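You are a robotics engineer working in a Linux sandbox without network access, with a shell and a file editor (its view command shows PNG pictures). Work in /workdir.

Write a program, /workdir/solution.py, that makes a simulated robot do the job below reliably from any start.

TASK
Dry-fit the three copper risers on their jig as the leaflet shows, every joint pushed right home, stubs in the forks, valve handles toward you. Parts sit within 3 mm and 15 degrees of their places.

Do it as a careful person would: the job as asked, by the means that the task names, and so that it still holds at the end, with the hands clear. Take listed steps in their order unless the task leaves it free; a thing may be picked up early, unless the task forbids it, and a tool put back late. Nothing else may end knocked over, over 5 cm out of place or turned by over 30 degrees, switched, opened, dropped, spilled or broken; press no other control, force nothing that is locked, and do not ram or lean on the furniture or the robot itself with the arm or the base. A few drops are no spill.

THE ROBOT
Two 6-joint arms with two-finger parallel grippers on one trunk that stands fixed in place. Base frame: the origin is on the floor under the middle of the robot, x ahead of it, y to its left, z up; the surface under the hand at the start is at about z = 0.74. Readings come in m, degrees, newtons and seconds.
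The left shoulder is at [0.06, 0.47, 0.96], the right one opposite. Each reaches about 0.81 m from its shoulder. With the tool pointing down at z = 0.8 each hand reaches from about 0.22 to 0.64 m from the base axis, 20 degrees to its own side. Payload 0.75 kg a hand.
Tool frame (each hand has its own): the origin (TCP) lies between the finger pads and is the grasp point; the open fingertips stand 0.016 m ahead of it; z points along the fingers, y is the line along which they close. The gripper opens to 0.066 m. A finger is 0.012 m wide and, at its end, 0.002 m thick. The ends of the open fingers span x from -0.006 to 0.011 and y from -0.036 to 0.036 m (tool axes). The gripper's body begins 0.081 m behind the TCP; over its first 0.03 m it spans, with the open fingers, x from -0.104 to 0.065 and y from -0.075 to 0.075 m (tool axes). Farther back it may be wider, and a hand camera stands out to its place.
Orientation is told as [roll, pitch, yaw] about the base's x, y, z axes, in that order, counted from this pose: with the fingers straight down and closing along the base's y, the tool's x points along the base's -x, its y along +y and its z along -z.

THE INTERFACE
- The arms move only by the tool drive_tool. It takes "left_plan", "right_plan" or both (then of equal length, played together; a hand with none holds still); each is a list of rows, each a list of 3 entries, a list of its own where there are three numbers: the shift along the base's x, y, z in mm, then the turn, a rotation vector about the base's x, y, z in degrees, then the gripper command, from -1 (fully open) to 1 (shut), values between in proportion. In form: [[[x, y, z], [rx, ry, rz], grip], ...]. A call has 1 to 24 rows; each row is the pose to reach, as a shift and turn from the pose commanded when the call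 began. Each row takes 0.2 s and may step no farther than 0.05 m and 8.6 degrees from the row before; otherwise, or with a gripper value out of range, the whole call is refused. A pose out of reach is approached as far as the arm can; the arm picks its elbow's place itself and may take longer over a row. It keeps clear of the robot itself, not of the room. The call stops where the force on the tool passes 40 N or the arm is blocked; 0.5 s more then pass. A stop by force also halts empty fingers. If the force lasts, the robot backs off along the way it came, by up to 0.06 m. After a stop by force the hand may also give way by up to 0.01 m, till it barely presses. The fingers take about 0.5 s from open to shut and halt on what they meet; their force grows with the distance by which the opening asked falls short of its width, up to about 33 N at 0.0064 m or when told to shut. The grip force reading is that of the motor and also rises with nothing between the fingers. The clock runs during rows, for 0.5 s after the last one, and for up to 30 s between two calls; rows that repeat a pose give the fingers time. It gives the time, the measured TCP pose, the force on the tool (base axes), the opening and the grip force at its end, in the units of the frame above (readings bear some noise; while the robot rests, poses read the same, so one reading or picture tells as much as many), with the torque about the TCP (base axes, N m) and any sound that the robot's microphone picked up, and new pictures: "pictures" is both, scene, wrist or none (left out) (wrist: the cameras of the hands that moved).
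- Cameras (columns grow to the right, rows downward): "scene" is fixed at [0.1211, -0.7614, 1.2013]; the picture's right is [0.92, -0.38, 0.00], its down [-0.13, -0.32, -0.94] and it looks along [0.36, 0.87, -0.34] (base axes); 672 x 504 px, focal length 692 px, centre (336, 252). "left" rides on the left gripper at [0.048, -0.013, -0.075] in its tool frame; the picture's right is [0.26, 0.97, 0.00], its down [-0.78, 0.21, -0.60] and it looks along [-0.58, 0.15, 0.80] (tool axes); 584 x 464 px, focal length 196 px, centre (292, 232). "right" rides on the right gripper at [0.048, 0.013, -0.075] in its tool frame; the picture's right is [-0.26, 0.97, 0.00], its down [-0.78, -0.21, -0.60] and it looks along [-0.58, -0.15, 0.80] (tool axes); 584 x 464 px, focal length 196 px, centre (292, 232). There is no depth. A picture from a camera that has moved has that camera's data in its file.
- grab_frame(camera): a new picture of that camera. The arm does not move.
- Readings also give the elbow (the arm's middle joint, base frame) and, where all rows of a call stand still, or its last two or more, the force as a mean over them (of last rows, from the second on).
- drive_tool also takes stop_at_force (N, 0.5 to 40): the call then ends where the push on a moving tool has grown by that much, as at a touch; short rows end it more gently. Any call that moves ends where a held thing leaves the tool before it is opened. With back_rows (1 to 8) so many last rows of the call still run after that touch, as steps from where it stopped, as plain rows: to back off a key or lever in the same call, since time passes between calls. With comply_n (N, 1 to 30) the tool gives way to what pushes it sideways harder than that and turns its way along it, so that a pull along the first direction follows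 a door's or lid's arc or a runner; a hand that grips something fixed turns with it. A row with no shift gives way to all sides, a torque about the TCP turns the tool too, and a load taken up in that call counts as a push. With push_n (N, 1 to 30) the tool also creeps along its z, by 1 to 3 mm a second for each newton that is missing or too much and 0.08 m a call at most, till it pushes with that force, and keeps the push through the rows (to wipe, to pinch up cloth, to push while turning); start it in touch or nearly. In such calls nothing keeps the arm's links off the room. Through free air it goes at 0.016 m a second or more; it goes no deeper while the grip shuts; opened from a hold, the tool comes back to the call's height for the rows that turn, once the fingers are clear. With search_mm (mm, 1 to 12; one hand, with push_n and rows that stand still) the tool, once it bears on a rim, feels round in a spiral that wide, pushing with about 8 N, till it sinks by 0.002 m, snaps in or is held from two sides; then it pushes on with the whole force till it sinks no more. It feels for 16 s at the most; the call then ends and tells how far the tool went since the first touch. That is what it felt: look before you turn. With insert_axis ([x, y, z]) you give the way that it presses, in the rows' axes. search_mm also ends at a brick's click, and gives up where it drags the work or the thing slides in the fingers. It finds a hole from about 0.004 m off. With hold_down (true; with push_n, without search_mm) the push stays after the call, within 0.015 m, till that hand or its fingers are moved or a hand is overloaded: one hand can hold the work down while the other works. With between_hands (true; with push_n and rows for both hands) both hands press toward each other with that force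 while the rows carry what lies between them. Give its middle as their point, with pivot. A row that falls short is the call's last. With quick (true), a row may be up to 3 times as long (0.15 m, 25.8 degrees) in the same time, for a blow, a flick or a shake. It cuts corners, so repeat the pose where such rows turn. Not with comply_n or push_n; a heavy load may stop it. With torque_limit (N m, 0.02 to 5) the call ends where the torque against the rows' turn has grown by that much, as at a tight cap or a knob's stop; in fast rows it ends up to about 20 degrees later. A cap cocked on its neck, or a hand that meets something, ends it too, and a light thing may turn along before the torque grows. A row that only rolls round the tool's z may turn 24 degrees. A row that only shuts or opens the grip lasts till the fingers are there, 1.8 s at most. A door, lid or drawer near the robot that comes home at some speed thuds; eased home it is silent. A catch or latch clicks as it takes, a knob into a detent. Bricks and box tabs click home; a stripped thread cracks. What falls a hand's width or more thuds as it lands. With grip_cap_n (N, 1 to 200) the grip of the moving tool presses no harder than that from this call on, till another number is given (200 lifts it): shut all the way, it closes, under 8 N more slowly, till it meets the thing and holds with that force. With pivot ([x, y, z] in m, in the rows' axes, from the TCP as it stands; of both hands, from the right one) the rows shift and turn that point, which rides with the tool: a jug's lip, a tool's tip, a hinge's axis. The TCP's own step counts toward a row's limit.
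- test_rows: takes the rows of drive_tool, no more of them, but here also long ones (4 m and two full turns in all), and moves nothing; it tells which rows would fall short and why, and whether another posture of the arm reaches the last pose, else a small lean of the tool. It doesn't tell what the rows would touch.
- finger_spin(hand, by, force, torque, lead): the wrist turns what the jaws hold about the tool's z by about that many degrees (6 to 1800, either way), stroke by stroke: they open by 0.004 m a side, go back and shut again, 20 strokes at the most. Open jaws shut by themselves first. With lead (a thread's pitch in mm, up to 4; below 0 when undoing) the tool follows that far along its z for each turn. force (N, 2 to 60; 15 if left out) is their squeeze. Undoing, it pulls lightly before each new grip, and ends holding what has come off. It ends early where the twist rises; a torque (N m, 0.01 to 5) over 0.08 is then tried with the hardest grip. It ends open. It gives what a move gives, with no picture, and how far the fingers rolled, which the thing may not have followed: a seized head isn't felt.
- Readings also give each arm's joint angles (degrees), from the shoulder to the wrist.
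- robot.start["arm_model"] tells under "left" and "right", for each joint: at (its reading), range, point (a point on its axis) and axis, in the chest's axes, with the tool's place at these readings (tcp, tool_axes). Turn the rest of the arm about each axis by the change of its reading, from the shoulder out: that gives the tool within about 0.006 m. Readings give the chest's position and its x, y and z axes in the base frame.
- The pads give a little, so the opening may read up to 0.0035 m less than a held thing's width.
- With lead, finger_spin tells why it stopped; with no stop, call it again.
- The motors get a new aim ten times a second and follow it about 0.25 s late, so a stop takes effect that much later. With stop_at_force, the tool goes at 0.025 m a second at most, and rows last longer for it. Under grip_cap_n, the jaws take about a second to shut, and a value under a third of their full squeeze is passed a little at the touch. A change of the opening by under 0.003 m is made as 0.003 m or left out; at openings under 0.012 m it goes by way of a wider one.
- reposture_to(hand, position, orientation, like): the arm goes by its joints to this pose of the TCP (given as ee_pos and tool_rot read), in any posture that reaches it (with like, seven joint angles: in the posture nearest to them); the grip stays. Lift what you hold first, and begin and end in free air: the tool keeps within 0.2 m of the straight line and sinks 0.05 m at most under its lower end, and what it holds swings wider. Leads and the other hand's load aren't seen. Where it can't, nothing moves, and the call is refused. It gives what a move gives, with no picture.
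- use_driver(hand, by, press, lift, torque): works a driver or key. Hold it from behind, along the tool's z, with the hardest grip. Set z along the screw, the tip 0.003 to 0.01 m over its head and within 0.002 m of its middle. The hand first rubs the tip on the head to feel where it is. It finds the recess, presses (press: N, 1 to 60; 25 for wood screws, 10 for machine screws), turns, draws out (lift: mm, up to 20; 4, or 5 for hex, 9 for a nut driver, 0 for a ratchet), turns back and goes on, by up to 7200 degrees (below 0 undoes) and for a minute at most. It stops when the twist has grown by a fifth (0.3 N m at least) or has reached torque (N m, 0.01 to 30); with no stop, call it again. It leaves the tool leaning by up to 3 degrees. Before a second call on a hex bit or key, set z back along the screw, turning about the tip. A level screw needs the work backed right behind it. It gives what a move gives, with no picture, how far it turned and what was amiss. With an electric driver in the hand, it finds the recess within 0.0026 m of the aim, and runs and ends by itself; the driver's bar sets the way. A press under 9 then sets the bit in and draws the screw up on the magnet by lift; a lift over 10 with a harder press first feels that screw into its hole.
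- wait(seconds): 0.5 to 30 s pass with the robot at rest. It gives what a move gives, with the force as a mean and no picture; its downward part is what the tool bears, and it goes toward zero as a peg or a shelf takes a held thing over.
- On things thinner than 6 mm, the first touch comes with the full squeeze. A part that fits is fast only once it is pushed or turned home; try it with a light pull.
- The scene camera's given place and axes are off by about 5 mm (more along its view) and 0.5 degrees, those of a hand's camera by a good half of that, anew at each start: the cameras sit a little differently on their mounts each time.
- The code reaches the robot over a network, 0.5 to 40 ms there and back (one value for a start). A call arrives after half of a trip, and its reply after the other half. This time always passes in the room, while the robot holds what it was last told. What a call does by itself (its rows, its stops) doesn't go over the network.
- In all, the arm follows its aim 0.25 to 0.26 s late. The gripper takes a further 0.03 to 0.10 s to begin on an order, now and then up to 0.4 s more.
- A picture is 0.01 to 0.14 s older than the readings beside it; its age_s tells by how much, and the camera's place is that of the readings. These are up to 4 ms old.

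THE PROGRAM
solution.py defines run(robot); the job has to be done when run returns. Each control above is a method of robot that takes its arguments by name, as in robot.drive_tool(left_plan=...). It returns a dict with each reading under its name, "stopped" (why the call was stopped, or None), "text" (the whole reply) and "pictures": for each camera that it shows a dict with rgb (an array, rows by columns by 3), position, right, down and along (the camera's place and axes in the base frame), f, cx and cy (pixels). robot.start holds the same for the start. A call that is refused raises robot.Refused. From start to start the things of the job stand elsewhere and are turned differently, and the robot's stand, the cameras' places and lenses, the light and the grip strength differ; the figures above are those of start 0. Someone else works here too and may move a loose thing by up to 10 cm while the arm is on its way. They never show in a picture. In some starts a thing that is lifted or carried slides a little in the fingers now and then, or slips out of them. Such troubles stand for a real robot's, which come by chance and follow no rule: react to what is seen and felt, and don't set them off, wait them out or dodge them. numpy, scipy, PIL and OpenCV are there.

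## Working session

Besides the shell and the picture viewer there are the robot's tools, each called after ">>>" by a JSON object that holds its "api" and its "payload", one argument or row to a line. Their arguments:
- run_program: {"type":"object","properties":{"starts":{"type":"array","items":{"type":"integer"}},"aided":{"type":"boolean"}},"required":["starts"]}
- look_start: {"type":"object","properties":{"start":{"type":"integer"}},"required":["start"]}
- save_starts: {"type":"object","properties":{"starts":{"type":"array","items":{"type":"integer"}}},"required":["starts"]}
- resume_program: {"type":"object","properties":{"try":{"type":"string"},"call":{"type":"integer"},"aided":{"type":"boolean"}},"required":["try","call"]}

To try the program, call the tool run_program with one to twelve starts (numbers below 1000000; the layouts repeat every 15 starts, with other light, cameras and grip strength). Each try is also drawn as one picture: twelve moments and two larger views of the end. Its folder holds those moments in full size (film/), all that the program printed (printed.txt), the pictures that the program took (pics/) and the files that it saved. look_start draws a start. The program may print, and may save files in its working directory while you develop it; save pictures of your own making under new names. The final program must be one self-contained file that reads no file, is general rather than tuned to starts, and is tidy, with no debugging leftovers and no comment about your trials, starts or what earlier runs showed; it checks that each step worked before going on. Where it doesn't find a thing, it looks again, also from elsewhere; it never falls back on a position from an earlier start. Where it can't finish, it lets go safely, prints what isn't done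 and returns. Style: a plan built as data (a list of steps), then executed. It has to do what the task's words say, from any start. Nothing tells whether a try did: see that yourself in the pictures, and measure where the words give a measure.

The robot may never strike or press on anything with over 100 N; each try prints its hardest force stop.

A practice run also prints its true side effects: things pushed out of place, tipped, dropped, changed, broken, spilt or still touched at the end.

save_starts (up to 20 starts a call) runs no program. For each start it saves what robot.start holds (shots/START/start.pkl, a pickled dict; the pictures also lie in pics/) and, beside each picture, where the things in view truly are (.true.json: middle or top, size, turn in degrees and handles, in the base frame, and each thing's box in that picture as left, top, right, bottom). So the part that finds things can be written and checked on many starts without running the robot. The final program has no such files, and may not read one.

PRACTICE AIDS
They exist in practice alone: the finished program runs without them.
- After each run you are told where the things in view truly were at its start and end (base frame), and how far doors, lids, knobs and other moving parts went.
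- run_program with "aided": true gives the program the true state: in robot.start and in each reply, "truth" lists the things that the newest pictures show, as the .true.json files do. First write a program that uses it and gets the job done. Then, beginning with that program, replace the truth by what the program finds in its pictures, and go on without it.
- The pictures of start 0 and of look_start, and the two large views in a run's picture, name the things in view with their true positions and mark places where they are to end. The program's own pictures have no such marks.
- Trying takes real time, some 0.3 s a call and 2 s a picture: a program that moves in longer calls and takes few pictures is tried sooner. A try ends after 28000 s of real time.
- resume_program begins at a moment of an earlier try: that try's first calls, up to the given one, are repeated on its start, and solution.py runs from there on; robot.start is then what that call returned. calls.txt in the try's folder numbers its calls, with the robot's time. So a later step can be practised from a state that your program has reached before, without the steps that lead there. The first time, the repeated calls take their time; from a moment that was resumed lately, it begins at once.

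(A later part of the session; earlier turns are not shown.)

```bash
cd /workdir && cat src/a_base.py src/b_shapes.py
```

```text
"""Dry-fits the three copper risers on their jig.

Both hands first photograph the bench. The pictures calibrate the arms and give the places of the jig, the
leaflet and the parts. Then the steps in PLAN are done in turn: one hand brings a part to its joint, the other
hand's camera measures part and joint, and the part is eased in, pushed home and checked in new pictures.

Lengths are in metres and angles in radians, except in the tables of shapes (mm) and where a name says degrees.
"""
import itertools
from functools import cached_property

import cv2
import numpy as np
from scipy import ndimage, sparse
from scipy.linalg import block_diag
from scipy.sparse.csgraph import connected_components, dijkstra
from scipy.sparse.linalg import spsolve
from scipy.spatial import ConvexHull
from scipy.spatial.transform import Rotation

MM, DEG = 1e-3, np.pi / 180
X, Y, Z = np.eye(3)
RNG = np.random.default_rng(0)


class Trouble(Exception):
    """A step did not work out."""


# ---------------------------------------------------------------- frames

def norm(v):
    return np.linalg.norm(v, axis=-1)


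def unit(v):
    return v / np.maximum(norm(v), 1e-12)[..., None]


def turn(axis, angle):
    """Rotation matrices about a coordinate axis (0, 1 or 2)."""
    c, s = np.cos(angle), np.sin(angle)
    i, j = (axis + 1) % 3, (axis + 2) % 3
    R = np.zeros(np.shape(angle) + (3, 3))
    R[..., axis, axis], R[..., i, i], R[..., j, j], R[..., j, i], R[..., i, j] = 1, c, c, s, -s
    return R


def from_rotvec(w):
    return Rotation.from_rotvec(w).as_matrix()


def to_rotvec(R):
    return Rotation.from_matrix(R).as_rotvec()


def frame(R=np.eye(3), p=(0, 0, 0)):
    T = np.zeros(np.broadcast_shapes(np.shape(R)[:-2], np.shape(p)[:-1]) + (4, 4))
    T[..., :3, :3], T[..., :3, 3], T[..., 3, 3] = R, p, 1
    return T


def shift(p):
    return frame(p=p)


def inv(T):
    R = np.swapaxes(T[..., :3, :3], -1, -2)
    return frame(R, -(R @ T[..., :3, 3:])[..., 0])


def apply(T, points):
    return np.asarray(points) @ T[:3, :3].T + T[:3, 3]


def placed(T, points):
    """Points carried by frames, one frame to each point."""
    return (T[..., :3, :3] @ np.asarray(points)[..., None])[..., 0] + T[..., :3, 3]


def twisted(T, x):
    """T shifted by x[:3] and turned about its own origin by x[3:]."""
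    return frame(from_rotvec(x[3:]) @ T[:3, :3], T[:3, 3] + x[:3])


def twist_between(A, B):
    return np.r_[B[:3, 3] - A[:3, 3], to_rotvec(B[:3, :3] @ A[:3, :3].T)]


def angle_between(a, b):
    return np.arccos(np.clip((unit(a) * unit(b)).sum(-1), -1, 1))


def swing(a, b):
    """The least rotation that takes direction a to direction b."""
    return from_rotvec(unit(np.cross(a, b)) * angle_between(a, b)[..., None])


def grid(*axes):
    return [a.ravel() for a in np.meshgrid(*axes, indexing="ij")]


def leaning(azimuth, tilt, roll):
    """Tool axes that lean from straight down toward an azimuth. Roll 0 has the camera under the fingers."""
    return turn(2, azimuth) @ turn(1, -tilt) @ np.diag([-1.0, 1, -1]) @ turn(2, roll)


# ---------------------------------------------------------------- arm kinematics

UPPER, FORE, HAND, CRANK = np.hypot(0.3, 0.06), 0.3, 0.1997, np.arctan2(0.06, 0.3)
TOOL_AXES = turn(1, np.pi / 2)
LOWEST = np.radians([-120, -80, 20, -171, 12, -171])
HIGHEST = np.radians([120, 67, 165, 171, 120, 171])


def chain(shoulder, q):
    """Tool frame, and a point and the direction of each joint's axis."""
    q = np.moveaxis(q, -1, 0)
    waist = turn(2, q[0])
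    elbow = shoulder + (waist @ turn(1, q[1] + CRANK))[..., 2] * UPPER
    fore = waist @ turn(1, q[1] + q[2] - np.pi / 2) @ turn(0, q[3])
    wrist = elbow + fore[..., 0] * FORE
    hand = fore @ turn(1, q[4]) @ turn(0, q[5])
    base = shoulder + 0 * elbow
    points = np.stack([base, base, elbow, wrist, wrist, wrist], -2)
    axes = np.stack([waist[..., 2], waist[..., 1], waist[..., 1], fore[..., 0], fore[..., 1], hand[..., 0]], -2)
    return frame(hand @ TOOL_AXES, wrist + hand[..., 0] * HAND), points, axes


def inverse(shoulder, T):
    """Joint angles for tool frames, with the wrist bent the positive way; NaN out of reach."""
    w = T[..., :3, 3] - T[..., :3, 2] * HAND - shoulder
    cosine = (norm(w) ** 2 - UPPER ** 2 - FORE ** 2) / (2 * UPPER * FORE)
    bend = np.arccos(np.where(np.abs(cosine) < 1, cosine, np.nan))
    waist = np.arctan2(w[..., 1], w[..., 0])
    lift = np.arctan2(norm(w[..., :2]), w[..., 2]) - np.arctan2(FORE * np.sin(bend), UPPER + FORE * cosine)
    M = turn(1, np.pi / 2 - lift - bend) @ turn(2, -waist) @ T[..., :3, :3] @ TOOL_AXES.T
    return np.stack([waist, lift - CRANK, bend + CRANK, np.arctan2(M[..., 1, 0], -M[..., 2, 0]),
                     np.arccos(M[..., 0, 0].clip(-1, 1)), np.arctan2(M[..., 0, 1], M[..., 0, 2])], -1)


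def strain(q):
    """How awkward postures are: 0 well inside the joints' ranges, infinite outside."""
    room = np.nan_to_num(np.minimum(q - LOWEST, HIGHEST - q), nan=-1) / DEG
    cost = (np.clip(1 - room / [20, 15, 30, 15, 15, 15], 0, 1) ** 2).sum(-1)
    return np.where(room.min(-1) > 0, cost, np.inf)


# ---------------------------------------------------------------- solids
# A solid tells its distance from points, whether it hides them, its surface, and its outline as seen from an eye.

class Rod:
    """A cylinder from a to b. `lines` names its visible edges: s sides, a and b rims, A and B bores."""

    def __init__(self, a, b, diameter, lines="sab", bore=0):
        self.a, self.b, self.lines = np.array(a) * MM, np.array(b) * MM, lines
        self.radius, self.bore, self.length = diameter * MM / 2, bore * MM / 2, norm(self.b - self.a)
        self.axis = unit(self.b - self.a)
        self.across = np.linalg.svd(self.axis[None])[2][1:]
        self.corners = np.vstack([end + self.radius * self.ring(1, 0.4) for end in (self.a, self.b)])

    def ring(self, radius, step):
        t = np.linspace(0, 2 * np.pi, max(8, int(2 * np.pi * radius / step)), endpoint=False)
        return np.c_[np.cos(t), np.sin(t)] @ self.across

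    def surface(self, step):
        ring = self.ring(self.radius, step)
        return np.vstack([c + self.radius * ring for c in np.linspace(self.a, self.b, int(self.length / step) + 2)]
                         + [c + self.radius / 2 * ring[::2] for c in (self.a, self.b)])

    def distance(self, points):
        d = points - self.a
        along = d @ self.axis
        side = np.sqrt(np.maximum(np.einsum("ij,ij->i", d, d) - along ** 2, 0)) - self.radius
        end = np.abs(along - self.length / 2) - self.length / 2
        return np.minimum(np.maximum(side, end), 0) + np.sqrt(np.maximum(side, 0) ** 2 + np.maximum(end, 0) ** 2)

    def hides(self, points, eye, grow):
        o, d = points - self.a, eye - points
        o_along, d_along = o @ self.axis, d @ self.axis + 1e-12
        o, d = o - o_along[..., None] * self.axis, d - d_along[..., None] * self.axis
        a, b, c = (d * d).sum(-1) + 1e-15, (o * d).sum(-1), (o * o).sum(-1) - (self.radius + grow) ** 2
        root = np.sqrt(np.maximum(b * b - a * c, 0))
        t0, t1 = (-grow - o_along) / d_along, (self.length + grow - o_along) / d_along
        enter = np.maximum((-b - root) / a, np.minimum(t0, t1))
        leave = np.minimum((-b + root) / a, np.maximum(t0, t1))
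        return np.maximum(enter, 0) < np.minimum(leave, 1)

    def outline(self, eye, step):
        """Pairs of points on the edges and the edges' directions there."""
        toward = eye - self.a - (eye - self.a) @ self.axis * self.axis
        if "s" in self.lines and norm(toward) > 1.2 * self.radius:
            c, toward = self.radius / norm(toward), unit(toward)
            n = max(2, int(self.length / step))
            spine = self.a + np.outer((np.arange(n) + 0.5) / n, self.b - self.a)
            for sign in (1, -1):
                out = c * toward + sign * np.sqrt(1 - c * c) * np.cross(self.axis, toward)
                yield spine + self.radius * out, np.tile(self.axis, (n, 1))
        for key in self.lines.replace("s", ""):
            radius = self.radius if key.islower() else self.bore
            ring = self.ring(radius, step)
            yield (self.a if key in "aA" else self.b) + radius * ring, np.cross(self.axis, ring)


class Hull:
    """The convex hull of some corners. It shows its sharp edges and its silhouette."""

    def __init__(self, corners, lines=True, sharp=40 * DEG):
        self.corners, self.lines = np.array(corners, float) * MM, lines
        hull = ConvexHull(self.corners)
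        self.planes, self.faces = np.unique(hull.equations.round(7), axis=0), self.corners[hull.simplices]
        folds = [(np.delete(hull.simplices[i], k), (i, j)) for i, others in enumerate(hull.neighbors)
                 for k, j in enumerate(others) if i < j and hull.equations[i, :3] @ hull.equations[j, :3] < 0.999]
        ends, sides = np.moveaxis(folds, 1, 0)
        self.edges, self.sides = self.corners[ends], hull.equations[sides]
        self.sharp = angle_between(self.sides[:, 0, :3], self.sides[:, 1, :3]) > sharp

    def surface(self, step):
        u, v = grid(*[np.linspace(0, 1, int(2 * np.ptp(self.corners, axis=0).max() / step) + 2)] * 2)
        points = np.vstack([self.corners] + [np.linspace(a, b, 60) for a, b in self.edges]
                           + [np.c_[u, v, 1 - u - v][u + v <= 1] @ face for face in self.faces])
        return points[np.unique((points / step).round(), axis=0, return_index=True)[1]]

    def distance(self, points):
        return (self.planes[:, :3] @ points.T + self.planes[:, 3:]).max(0)

    def hides(self, points, eye, grow):
        height = points @ self.planes[:, :3].T + self.planes[:, 3] - grow
        slope = (eye - points) @ self.planes[:, :3].T + 1e-12
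        t = -height / slope
        return np.where(slope < 0, t, 0).max(-1).clip(0) < np.where(slope > 0, t, 1).min(-1).clip(max=1)

    def outline(self, eye, step):
        for a, b in self.edges[self.sharp | ((self.sides @ np.r_[eye, 1]).prod(1) < 0)] if self.lines else ():
            n = round(norm(b - a) / step)
            if n:
                yield a + np.outer((np.arange(n) + 0.5) / n, b - a), np.tile(unit(b - a), (n, 1))


def box(xs, ys, zs, lines=True):
    return Hull(list(itertools.product(xs, ys, zs)), lines)


def upright(z0, z1, diameter, lines="sab", bore=0):
    return Rod((0, 0, z0), (0, 0, z1), diameter, lines, bore)


def lathe(profile, sides=16):
    """A smooth solid through rings given as (height, diameter)."""
    return Hull([turn(2, 2 * np.pi * i / sides) @ (0, d / 2, z) for z, d in profile for i in range(sides)], sharp=55 * DEG)


class Shape:
    """A union of solids. When it moves, points `step` mm apart stand for it and keep `pad` mm of extra room."""

    def __init__(self, *solids, step=4, pad=0):
        self.solids, self.step, self.pad = solids, step * MM, pad * MM
        corners = np.vstack([s.corners for s in solids])
        self.middle, self.half = (corners.min(0) + corners.max(0)) / 2, np.ptp(corners, axis=0) / 2

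    @cached_property
    def skin(self):
        points = np.vstack([s.surface(self.step) for s in self.solids])
        return points[self.distance(points) > -0.5 * MM]

    @cached_property
    def bunches(self):
        bunches = [self.skin]
        while len(bunches[0]) > 20:
            bunches = [half for b in bunches for half in np.array_split(b[b[:, np.ptp(b, axis=0).argmax()].argsort()], 2)]
        return np.array([np.resize(b, (20, 3)) for b in bunches])

    def distance(self, points):
        return np.min([s.distance(points) for s in self.solids], axis=0)

    def hides(self, T, points, eye, grow):
        back = inv(T)
        points, eye = apply(back, points), apply(back, eye)
        near = norm(np.cross(self.middle - eye, unit(points - eye))) < norm(self.half) + 3 * MM
        if near.any():
            eye = np.broadcast_to(eye, points.shape)[near]
            near[near] = np.any([s.hides(points[near], eye, grow) for s in self.solids], axis=0)
        return near

    def outline(self, T, eye, step):
        eye = apply(inv(T), eye)
        points, directions = zip(*[line for s in self.solids for line in s.outline(eye, step)])
        return apply(T, np.vstack(points)), np.vstack(directions) @ T[:3, :3].T


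class Thing:
    """A shape at a place."""

    def __init__(self, name, shape, T, landmark=False):
        self.name, self.shape, self.T, self.landmark = name, shape, T, landmark

    @property
    def middle(self):
        return apply(self.T, self.shape.middle)


def clearance(movers, things, enough):
    """How far, up to `enough`, shapes stay from the things. `movers` pairs each shape with its frames."""
    frames = np.stack([T for _, T in movers], 1)
    owner = np.repeat(np.arange(len(movers)), [len(shape.bunches) for shape, _ in movers])
    bunches, pads = np.vstack([shape.bunches for shape, _ in movers]), np.array([s.pad for s, _ in movers])[owner]
    radii = norm(bunches - bunches.mean(1, keepdims=True)).max(1) + pads
    centres = np.hstack([shape.bunches.mean(1) @ np.swapaxes(T[:, :3, :3], 1, 2) + T[:, None, :3, 3] for shape, T in movers])
    room = np.full(len(frames), enough)
    for thing in things if len(frames) else ():
        back, shape = inv(thing.T), thing.shape
        local = apply(back, centres.reshape(-1, 3)).reshape(centres.shape)
        x, y, z = np.moveaxis(np.abs(local - shape.middle) - shape.half, -1, 0)
        i, k = np.nonzero((np.maximum(np.maximum(x, y), z) - radii < room[:, None]) & (room[:, None] > -5 * MM))
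        if len(i):
            close = shape.distance(local[i, k]) - radii[k] < room[i]
            i, k = i[close], k[close]
            T = back @ frames[i, owner[k]]
            points = bunches[k] @ np.swapaxes(T[:, :3, :3], 1, 2) + T[:, None, :3, 3]
            np.minimum.at(room, i, shape.distance(points.reshape(-1, 3)).reshape(-1, 20).min(1) - pads[k])
    return room


def hidden(points, eye, things, grow=0):
    return np.any([t.shape.hides(t.T, points, eye, grow) for t in things] + [np.zeros(points.shape[:-1], bool)], axis=0)


# ---------------------------------------------------------------- the gripper (tool frame, mm)

FINGERS = [Shape(Hull([(x * k, sign * y, z) for k in (1, -1) for x, ys, z in (
    (5.3, (0.8, 3), 16), (28, (6.6, 27), -50), (20, (8, 27), -76)) for y in ys])) for sign in (1, -1)]
PALM = Shape(box((-25, 25), (-75, 75), (-100, -76)), box((25, 65), (-28, 28), (-105, -68)),
             box((-110, -25), (-22, 22), (-140, -85)), box((-35, 35), (-40, 40), (-235, -100)), step=11, pad=4)
FOREARM = Shape(Rod((0, 0, 0), (-300, 0, 0), 70), step=22, pad=10)
OPEN = 0.066


def hand(T, opening):
    """The gripper's shapes with their frames."""
    return [(PALM, T)] + [(finger, T @ shift(np.multiply.outer(opening, side * Y / 2)))
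                          for finger, side in zip(FINGERS, (1, -1))]


# ---------------------------------------------------------------- the kit (mm)

SOCKET, PIPE, BORE, SLEEVE = 12.7, 15.9, 14.0, 17.3
RISERS = {"hot": 80, "cold": 0, "return": -80}
COLLAR, BOARD, LEG = 22, 18, 28.5


class Kind(Shape):
    """A kind of part. Its origin is the middle of the end that goes on first, and it goes on along its -z.

    `holds` are the round places to take it by (middle, axis, diameter), `flip` turns it into its own likeness,
    and `rests` are the ways it stands or lies on the bench.
    """

    def __init__(self, solids, holds, rests, flip=None, round=True):
        super().__init__(*solids)
        self.holds, self.round = holds, round
        self.likenesses = np.array([np.eye(4)] + ([] if flip is None else [flip]))
        self.rests = [frame(R, -(R @ self.middle) * (1, 1, 0) - Z * (self.skin @ R[2]).min()) for R in rests]

    @cached_property
    def grasps(self):
        """The ways to hold the part with no other touch: tool frame, width held, and the middle of the hold."""
        rows = []
        for middle, axis, diameter in self.holds:
            spin, lean, depth = grid([0] if self.round else np.arange(0, 360, 10), np.arange(-170, 181, 10), (2, 9))
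            R = swing(Z, axis) @ turn(2, spin * DEG) @ leaning(0, lean * DEG, 0)
            rows += [(T, diameter * MM, middle * MM) for T in frame(R, (middle - R[:, :, 2] * depth[:, None]) * MM)]
        grasps = np.rec.array(rows, dtype=[("tool", float, (4, 4)), ("width", float), ("middle", float, 3)])
        for back, wider, need in ((0, 0, -0.3), (0, 10, 2), (15, 10, 2), (30, 10, 2)):
            movers = hand(grasps.tool @ shift(-back * MM * Z), grasps.width + wider * MM)
            grasps = grasps[clearance(movers, [Thing("", self, np.eye(4))], 3 * MM) > need * MM]
        return grasps


STANDING, LYING, FLAT = np.eye(3), turn(1, np.pi / 2), turn(0, np.pi / 2)


def on_axis(heights, diameter):
    return [(z * Z, Z, diameter) for z in heights]


def end_for_end(length):
    return frame(turn(0, np.pi), length * MM * Z)


def tube(length, rests):
    return Kind([upright(0, length, PIPE, "sabAB", BORE)], on_axis(np.arange(length - 6, 10, -7), PIPE),
                rests, end_for_end(length))


def tee():
    return Kind([upright(0, SOCKET, SLEEVE, "saA", 16), upright(SOCKET, 50 - SOCKET, 16.2, "s"),
                 upright(50 - SOCKET, 50, SLEEVE, "sbB", 16), Rod((0, 0, 25), (SOCKET - 25, 0, 25), 16.2, "s"),
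                 Rod((SOCKET - 25, 0, 25), (-25, 0, 25), SLEEVE, "sbB", 16)],
                on_axis((6, 44), SLEEVE) + [(np.array([-19, 0, 25]), X, SLEEVE)], [FLAT, STANDING], end_for_end(50), False)


def elbow():
    t, r = np.linspace(0, np.pi / 2, 5), LEG - SOCKET
    bend = np.c_[r * np.cos(t) - r, 0 * t, SOCKET + r * np.sin(t)]
    return Kind([upright(0, SOCKET, SLEEVE, "saA", 16), Rod((-r, 0, LEG), (-LEG, 0, LEG), SLEEVE, "sbB", 16)]
                + [Rod(a, b, 16.2, "s") for a, b in zip(bend, bend[1:])],
                on_axis([7], SLEEVE) + [(np.array([7 - LEG, 0, LEG]), X, SLEEVE)], [FLAT],
                frame(np.array([Z, -Y, X]), LEG * MM * (Z - X)), False)


def valve():
    wing = [(x, y, 24.5 + z) for y in (-3.2, 3.2) for x, z in (
        (-19, 0), (-23, 20), (-26, 21), (-32, 21), (-35, 18), (-23, -20), (-26, -21), (-32, -21), (-35, -18))]
    return Kind([upright(0, 13, 21.4, "sa"), upright(13, 27, 26, "sa"), lathe([(27, 29), (36, 29)], 6),
                 upright(36, 49, 21.4, "sbB", 16.5), box((-34.5, -16.5), (-7, 7), (17.3, 31.7)), Hull(wing, sharp=100 * DEG)],
                on_axis((7, 43), 21.4) + on_axis([20], 26), [STANDING, FLAT, FLAT.T], None, False)


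def arrester():
    return Kind([upright(0, 22, PIPE, "sa"), lathe([(20.5, 15), (26, 26.2), (69, 26.2), (75, 23), (78.5, 15), (79.5, 6)], 20)],
                on_axis((33, 42, 52, 62), 26), [STANDING, LYING])


JIG = Shape(box((-80, 35), (-120, 120), (-BOARD, 0)),
            *[box((-50, -46), y + np.array(ys), zs) for y in RISERS.values()
              for ys, zs in (((-14, 14), (0, 79)), ((-14, -9), (79, 93)), ((9, 14), (79, 93)))])
FLANGE = Shape(upright(0, 4, 48, "b"), upright(4, COLLAR, 22.3, "sbB", 16))
TOPS = {"flange": COLLAR + 1, "medium tube": 65, "long tube": 95, "short tube": 45, "tee": 50, "red valve": 49, "blue valve": 49}
BRANCHES = {"tee": 25, "elbow": LEG}
KINDS = {
    "medium tube": tube(65, [STANDING, LYING]), "long tube": tube(95, [LYING]),
    "short tube": tube(45, [STANDING, LYING]), "tee": tee(), "elbow": elbow(),
    "cap": Kind([upright(0, 14.5, SLEEVE)], on_axis([8], SLEEVE), [STANDING, LYING]),
    "red valve": valve(), "blue valve": valve(), "arrester": arrester(),
}


def outlet(base, part):
    """Where a part sits when it is home, in the frame of the one that takes it (both by name)."""
    if part == "long tube":
        return frame(turn(1, -np.pi / 2), np.array([SOCKET - BRANCHES[base], 0, BRANCHES[base]]) * MM)
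    return shift((TOPS[base] - SOCKET) * MM * Z)


# What stands fixed round the jig, in the jig's frame: the bench, the tube rack and cradle, and the next stations.
BENCH = Shape(box((-312, 500), (-900, 900), (-60, -BOARD), False))
RACK = Shape(box((-152, 32), (152, 238), (-BOARD, 10)))
CRADLE = Shape(box((-120, 12), (-220, -160), (-BOARD, -12)))
NEIGHBOURS = Shape(box((-140, 50), (305, 400), (-BOARD, 65), False), box((-280, 110), (400, 700), (-BOARD, 150), False),
                   box((-280, -200), (330, 400), (-BOARD, 20), False), box((-285, -150), (-370, -262), (-BOARD, 18), False),
                   box((-95, 90), (-700, -280), (-BOARD, 45), False))
PLINTH = Shape(box((-300, 205), (-700, 700), (0, 840), False))
```

```bash
cd /workdir && cat src/c_arms.py src/d_vision.py
```

```text
# ---------------------------------------------------------------- driving soft joints

STIFFNESS = np.array([95.0, 265, 250, 52, 130, 30])
MOMENTS = (5.7, 2.3, 0.9)
NUDGE = np.radians([0, 0, 0, 0, 0, 2.0])
PARK = np.radians([0, -20, 100, 0, 80, 0])


class Arm:
    """One arm. `q` is where its joints truly stand, `aim` what the robot has been told, as it counts them."""

    def __init__(self, name, reading):
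        self.name, self.sign = name, 1 if name == "right" else -1
        self.shoulder = np.array([0.06, -0.47 * self.sign, 0.96])
        self.offset, self.mount = np.zeros(6), np.zeros(6)
        self.friction = np.radians([0.25, 0.8, 0.45, 0.06, 0.05, 0.3])
        self.doubt = np.tile(np.diag([0.5, 0.1]) ** 2 * DEG ** 2, (6, 1, 1))
        self.opening, self.held, self.grip = OPEN, None, None
        self.read(reading)
        self.aim = self.counted - self.sag(self.counted)
        picture = reading["pictures"][name]
        axes = Rotation.from_matrix(np.array([picture[key] for key in ("right", "down", "along")]).T).as_matrix()
        self.lens = inv(self.read_pose) @ frame(axes, picture["position"])

    def read(self, reading):
        def get(key):
            return np.array(reading[f"{self.name}_{key}"], float)

        coarse = np.radians(get("joint angles"))[[0, 1, 3, 4, 5, 6]] * [self.sign, 1, 1, self.sign, 1, self.sign]
        R = Rotation.from_euler("xyz", get("tool_rot"), degrees=True).as_matrix() @ leaning(0, 0, 0)
        self.read_pose = frame(R, get("ee_pos"))
        self.counted = coarse
        J = self.jacobian(coarse) / np.array([0.1 * MM] * 3 + [0.04 * DEG] * 3)[:, None]
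        miss = twist_between(self.pose(coarse), self.read_pose) / np.array([0.1 * MM] * 3 + [0.04 * DEG] * 3)
        self.counted = coarse + np.linalg.solve(J.T @ J + np.eye(6) / (0.04 * DEG) ** 2, J.T @ miss)
        self.width = float(get("width"))
        if self.held:
            self.held.T = self.pose() @ self.grip

    @property
    def q(self):
        return self.counted + self.offset

    def pose(self, q=None):
        return chain(self.shoulder, self.q if q is None else q)[0]

    def camera(self, q=None):
        return self.pose(q) @ twisted(self.lens, self.mount)

    def movers(self, q, opening, load=True):
        """The shapes of forearm, gripper and load, with their frames in the postures q."""
        T, points, axes = chain(self.shoulder, q)
        along, across = axes[..., 3, :], axes[..., 4, :]
        forearm = frame(np.stack([along, across, np.cross(along, across)], -1), points[..., 3, :])
        return hand(T, opening) + [(FOREARM, forearm)] + ([(self.held.shape, T @ self.grip)] if load and self.held else [])

    def things(self, q=None):
        return [Thing(self.name, shape, T) for shape, T in self.movers(self.q if q is None else q, self.width, False)]

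    def solve(self, T):
        return inverse(self.shoulder, T)

    def jacobian(self, q, point=(0, 0, 0)):
        T, points, axes = chain(self.shoulder, q)
        return np.vstack([np.cross(axes, apply(T, point) - points).T, axes.T])

    def sag(self, q):
        """How far the arm's weight bends each joint."""
        T, points, axes = chain(self.shoulder, q)
        links = (points[..., 2, :] - points[..., 1, :], points[..., 3, :] - points[..., 2, :], T[..., :3, 2])
        return sum(moment * (axes * np.cross(unit(link), -Z)[..., None, :]).sum(-1) * (np.arange(6) < joints)
                   for link, moment, joints in zip(links, MOMENTS, (2, 3, 6))) / STIFFNESS

    def line(self, T, start=None):
        """Postures along the straight line to the tool frame T."""
        q = self.q if start is None else start
        A = self.pose(q)
        x = twist_between(A, T)
        n = int(max(norm(x[:3]) / (8 * MM), norm(x[3:]) / (4 * DEG))) + 1
        path = self.solve(np.array([twisted(A, x * (i + 1) / n) for i in range(n)]))
        if not np.abs(np.diff(np.vstack([q, path]), axis=0)).max() < 45 * DEG:
            raise Trouble(f"the {self.name} arm cannot follow a straight line there")
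        return path

    def trim(self, T, point, axis=Z, slack=0.3 * MM):
        """A posture close by that puts a point of the tool as T does. Stiff joints stay put where they can."""
        across = np.eye(3) - np.outer(axis, axis)
        W = block_diag(across / (0.25 * MM) + np.outer(axis, axis) / slack, np.eye(3) / (0.8 * DEG))
        options = []
        for moving in itertools.product((False, True), repeat=3):
            q, use = self.q, np.array(moving + (True,) * 3)
            for _ in range(3):
                A = self.pose(q)
                miss = W @ np.r_[apply(T, point) - apply(A, point), twist_between(A, T)[3:]]
                J = (W @ self.jacobian(q, point))[:, use]
                damping = 1 / (8 * DEG) ** 2
                step = np.linalg.solve(J.T @ J + damping * np.eye(use.sum()), J.T @ miss + damping * (self.q - q)[use])
                q[use] += step
            options.append((((miss - J @ step) ** 2).sum() + np.dot(moving, (1, 1, 2)), q))
        return min(options, key=lambda option: option[0])[1]

    def schedule(self, path, pace, push):
        """Aims that make the joints follow a path against their friction and exert a force at its end."""
        knots = np.vstack([self.q, path])
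        count = (np.abs(np.diff(knots, axis=0)).max(1) / (2 * DEG)).astype(int) + 1
        fine = np.vstack([knots[:1]] + [np.linspace(a, b, n + 1)[1:] for a, b, n in zip(knots, knots[1:], count)])
        T = self.pose(fine)
        steps = np.max([norm(np.diff(T[:, :3, 3], axis=0)) / pace,
                        norm(to_rotvec(T[1:, :3, :3] @ np.swapaxes(T[:-1, :3, :3], 1, 2))) / min(7 * DEG, pace / 0.15),
                        np.abs(np.diff(fine, axis=0)).max(1) / (10 * DEG)], axis=0)
        s = np.r_[0, np.cumsum(steps + 1e-9)]
        n = int(s[-1]) + 2
        speed = np.minimum(np.minimum(np.arange(1, n + 1) / 1.5, np.arange(n, 0, -1) / 2.5), 1)
        at = np.cumsum(speed) / speed.sum() * s[-1]
        rows = np.stack([np.interp(at, s, column) for column in fine.T], 1)
        moves = np.diff(np.vstack([self.q, rows]), axis=0)
        ways, way = [], np.zeros(6)
        for move in moves:
            way = np.where(np.abs(move) > 1e-5, np.sign(move), way)
            ways.append(way)
        way = way * (np.ptp(fine, axis=0) > 0.02 * DEG)
        ways = np.array(ways) * np.abs(way)
        extra = self.aim + self.sag(self.counted) - self.counted
        aims = []

        def add(q, wanted, rate):
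            nonlocal extra
            gap = wanted - extra
            extra = extra + gap / max(1, np.abs(gap).max() / rate)
            aims.append(q - self.offset - self.sag(q - self.offset) + extra)
            return np.abs(gap).max() > rate

        load = 0 if push is None else self.jacobian(rows[-1], push[1])[:3].T @ push[0] / STIFFNESS
        while pace < 20 * MM and add(self.q, self.friction * ways[0] + load, 0.5 * DEG):
            pass
        for q, sense in zip(rows, ways):
            add(q, self.friction * sense + load, 0.8 * DEG)
        while add(rows[-1], self.friction * way + load, 0.5 * DEG):
            pass
        if push is None:
            add(rows[-1], self.friction * way, 0.5 * DEG)
            while add(rows[-1], 0, 0.3 * DEG):
                pass
            if pace < 20 * MM:
                aims += [aims[-1] + NUDGE, aims[-1] - NUDGE, aims[-1]]
        return np.array(aims), way

    def stir(self, q, point, axis, radii):
        """Changes of aim that circle a point of the tool round an axis, by the joints that move easily."""
        J, ease = self.jacobian(q, point), np.array([0.25, 0, 0, 1, 1, 1])
        A = np.vstack([np.linalg.svd(axis[None])[2][1:] @ J[:3], 0.3 * axis @ J[:3], 0.02 * J[3:]]) * ease
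        phase = np.arange(len(radii)) + RNG.uniform(0, 2 * np.pi)
        circle = np.c_[np.cos(phase), np.sin(phase)] * np.array(radii)[:, None] * MM
        changes = ease * (np.linalg.solve(A.T @ A + 0.015 ** 2 * np.eye(6), A.T)[:, :2] @ circle.T).T
        return changes + (ease > 0) * np.clip(3 * np.diff(changes, axis=0, prepend=0), -self.friction, self.friction)

    def learn(self, start, goal, way):
        """After a free move: correct the record of the aim and of the friction by where the joints came to rest."""
        drift = 0.06 * DEG + 0.01 * min(np.abs(goal - start).max(), 30 * DEG)
        self.doubt[:, 0, 0] += drift ** 2
        for j in np.nonzero(way)[0]:
            miss = self.q[j] - goal[j]
            if abs(self.q[j] - start[j]) > 0.06 * DEG or miss * way[j] < -0.1 * DEG:
                h = np.array([1, -way[j]])
                gain = self.doubt[j] @ h / (h @ self.doubt[j] @ h + (0.12 * DEG) ** 2)
                self.doubt[j] -= np.outer(gain, h @ self.doubt[j])
                self.aim[j] += gain[0] * miss
                self.friction[j] = np.clip(self.friction[j] + gain[1] * np.clip(miss, -0.5 * DEG, 0.5 * DEG), 0, 1.6 * DEG)
        rest = self.counted - self.sag(self.counted)
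        self.aim = np.clip(self.aim, rest - self.friction - 0.3 * DEG, rest + self.friction + 0.3 * DEG)


class Body:
    """Both arms, and the calls that move them."""

    def __init__(self, robot):
        self.robot = robot
        self.left, self.right = self.arms = [Arm(name, robot.start) for name in ("left", "right")]

    def other(self, arm):
        return self.left if arm is self.right else self.right

    def play(self, aims, **options):
        """Send rows of aims; tells why the robot stopped early, if it did."""
        count = max(map(len, aims.values()))
        for first in range(0, count, 24):
            plans = {}
            for arm, rows in aims.items():
                rows = rows[np.minimum(np.arange(first, min(first + 24, count)), len(rows) - 1)]
                origin, arm.aim = arm.pose(arm.aim), rows[-1].copy()
                twists = [twist_between(origin, T) for T in arm.pose(rows)]
                plans[arm.name + "_plan"] = [[(x[:3] / MM).tolist(), (x[3:] / DEG).tolist(), 1 - 2 * arm.opening / OPEN]
                                             for x in twists]
            reply = self.robot.drive_tool(**plans, **options)
            for arm in self.arms:
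                arm.read(reply)
            stop = reply["stopped"] or next((key for key in reply if "out of reach" in key), None)
            if stop:
                for arm in aims:
                    arm.aim = arm.counted - (0 if "measured one" in stop else arm.sag(arm.counted))
                    arm.doubt[:, 0, 0] += (0.5 * DEG) ** 2
                return stop
        return None

    def move(self, paths, pace=30 * MM, push=None, free=True):
        """Follow joint paths at `pace` per row. `push` is a force and the point of the tool that exerts it."""
        starts = {arm: arm.q for arm in paths}
        plans = {arm: arm.schedule(np.atleast_2d(path), pace, push) for arm, path in paths.items()}
        stop = self.play({arm: aims for arm, (aims, _) in plans.items()})
        if stop:
            raise Trouble(stop)
        for arm, path in paths.items():
            if free and push is None:
                arm.learn(starts[arm], np.atleast_2d(path)[-1], plans[arm][1])

    def push(self, arm, offset, force, radii=()):
        """Shift the held part by an offset while pressing it along its axis with a force, then stir it."""
        tip, axis = arm.grip[:3, 3], arm.held.T[:3, 2]
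        path = arm.line(shift(offset) @ arm.pose())
        aims = arm.schedule(path, 2.5 * MM, (-force * axis, tip))[0]
        stop = self.play({arm: np.vstack([aims, aims[-1] + arm.stir(path[-1], tip, axis, (*radii, 0))])})
        if stop:
            raise Trouble(stop)

    def set_jaws(self, arm, opening):
        arm.opening = opening
        self.play({arm: np.tile(arm.aim, (2, 1))})


# ---------------------------------------------------------------- pictures

TONES = np.float32([[0.2, 1.6, 0.5], [0.2, -1.6, 0.5], [0.2, 0, -1]])


def project(T, focus, points):
    """Where a camera at T sees points, in pixels from the picture's centre."""
    local = placed(inv(T), points)
    return focus * local[..., :2] / np.maximum(local[..., 2:], 1e-4)


def sample(image, pixels):
    flat = pixels.reshape(-1, 2).astype(np.float32)
    padded = np.pad(flat, ((0, -len(flat) % 1024), (0, 0))).reshape(-1, 1024, 2)
    values = cv2.remap(image, padded, None, cv2.INTER_LINEAR, borderMode=cv2.BORDER_REPLICATE)
    return values.reshape(-1, *image.shape[2:])[:len(flat)].reshape(pixels.shape[:-1] + image.shape[2:])


class View:
    """A hand camera's picture, where it was taken from, and the parts of the robot that stood in it."""

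    def __init__(self, picture, arm, other):
        self.rgb, self.focus, self.centre = picture["rgb"], picture["f"], np.array([picture["cx"], picture["cy"]]) - 0.5
        self.arm, self.counted, self.T = arm, arm.counted, arm.camera()
        self.screens = arm.things()[1:3] + other.things()

    @cached_property
    def tones(self):
        return np.log(cv2.GaussianBlur(self.rgb.astype(np.float32), (0, 0), 0.6) + 20) @ TONES

    @property
    def eye(self):
        return self.T[:3, 3]

    def pixels(self, points):
        return project(self.T, self.focus, points) + self.centre

    def frames(self, points):
        return (np.abs(project(self.T, self.focus, points)) < self.centre - 4).all(-1)

    def edges(self, thing, things, reach, step):
        """Search across a thing's visible outline: its points, their pixels per metre, and the edges near them."""
        points, directions = thing.shape.outline(thing.T, self.eye, step)
        seen = self.frames(points)
        for screens, grow in (([thing], -0.25 * MM), (self.screens, 1.5 * MM), ([t for t in things if t is not thing], 0)):
            if seen.any():
                seen[seen] = ~hidden(points[seen], self.eye, screens, grow)
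        if seen.sum() < 3:
            return None
        points, at = points[seen], self.pixels(points[seen])
        along = unit(self.pixels(points + 1e-4 * directions[seen]) - at)
        across = along[:, ::-1] * (1, -1)
        gain = np.stack([((self.pixels(points + 1e-4 * e) - at) * across).sum(1) / 1e-4 for e in np.eye(3)], 1)
        steps = np.arange(-reach - 1, reach + 1.25, 0.5)
        line = at[:, None] + steps[:, None] * across[:, None]
        tones = sum(sample(self.tones, line + k * along[:, None]) for k in (-1, 0, 1)) / 3
        slope = norm(tones[:, 2:] - tones[:, :-2])
        before, here, after = slope[:, :-2], slope[:, 1:-1], slope[:, 2:]
        peak = (here >= before) & (here > after)
        offsets = steps[2:-2] + peak * 0.25 * (before - after) / np.minimum(before - 2 * here + after, -1e-6)
        return points, gain, offsets, peak * here ** 2 / (here ** 2 + 0.06 ** 2)


def spread(axes, mm, degrees, lever=(0, 0, 0)):
    """Root of a frame's covariance: shifts along and turns about the axes, through a point at `lever` from it."""
    root = block_diag(axes * np.multiply(mm, MM), axes * np.multiply(degrees, DEG))
    root[:3, 3:] = np.cross(lever, root[3:, 3:].T).T
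    return root


def fit(views, things, loose, shaky=(1, 0.25), reach=12):
    """Move the loose things (each with its spread), and the views a little, till outlines lie on edges.

    Tells for each loose thing the share of its outline that was found and its remaining spread.
    """
    movers = list(loose) + views
    roots = list(loose.values()) + [spread(np.eye(3), *shaky)] * len(views)
    starts, state = [m.T for m in movers], np.zeros(6 * len(movers))
    slots = {m: slice(6 * i, 6 * i + 6) for i, m in enumerate(movers)}
    for span in (reach, 4):
        rows = []
        for view, thing in itertools.product(views, things):
            found = (thing.landmark or thing in loose) and view.edges(thing, things, span, (1.5 if thing in loose else 4) * MM)
            if found:
                points, gain, offsets, weights = found
                J = np.zeros((len(points), len(state)))
                for m, sign in ((view, -1), (thing, 1)):
                    if m in slots:
                        J[:, slots[m]] = sign * np.c_[gain, np.cross(points - m.T[:3, 3], gain)] @ roots[movers.index(m)]
                rows.append((J, offsets, weights, np.full(len(J), movers.index(thing) if thing in loose else -1)))
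        if not rows:
            return {thing: (0, root) for thing, root in loose.items()}
        J, offsets, weights, owner = map(np.concatenate, zip(*rows))

        def relax(step, use, part, blurs):
            j, o, w, step = J[use], offsets[use], weights[use], step.copy()
            for blur in blurs:
                misses = o - (j @ step)[:, None]
                pull = w * np.exp(-0.5 * (misses / blur) ** 2)
                total = pull.sum(1)
                scaled = j[:, part].T * (0.5 / (total + 0.2))
                H = (scaled * total) @ j[:, part] + np.eye(len(scaled))
                step[part] += np.linalg.solve(H, scaled @ (pull * misses).sum(1) - (state + step)[part])
            return np.log1p(5 * total.clip(max=1)).sum() - ((state + step)[part] ** 2).sum(), step, H, total

        step = relax(0 * state, owner < 0, slice(None), (2, 2, 1.5, 1.5, 1, 1) if span == reach else (1,))[1]
        for i, thing in enumerate(loose if span == reach else ()):
            use, shifts = owner == i, np.arange(-span, span + 0.1, 0.25)
            merit = np.log1p(5 * (weights[use, :, None] * np.exp(-0.3 * (offsets[use, :, None] - shifts) ** 2)).max(1))
            guesses = np.tile(step, (1500, 1))
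            guesses[:, slots[thing]] = 1.2 * RNG.normal(size=(1500, 6))
            at = np.clip(np.rint((guesses @ J[use].T + span) * 4), 0, len(shifts) - 1).astype(int)
            score = merit[np.arange(use.sum()), at].sum(1) - (guesses ** 2).sum(1)
            step = max((relax(guess, use, slots[thing], (1.5, 1.5, 1, 1, 0.8, 0.8, 0.8))
                        for guess in guesses[np.argsort(-score)[:10]]), key=lambda result: result[0])[1]
        _, step, H, total = relax(step, owner > -2, slice(None), (1, 1, 0.8, 0.8, 0.7, 0.7))
        state = state + step
        for m, start, root in zip(movers, starts, roots):
            m.T = twisted(start, root @ state[slots[m]])
    doubt = np.linalg.inv(H)
    return {thing: (total[owner == i].clip(max=1).sum() / ((owner == i).sum() + 5),
                    roots[i] @ np.linalg.cholesky(doubt[slots[thing], slots[thing]])) for i, thing in enumerate(loose)}
```

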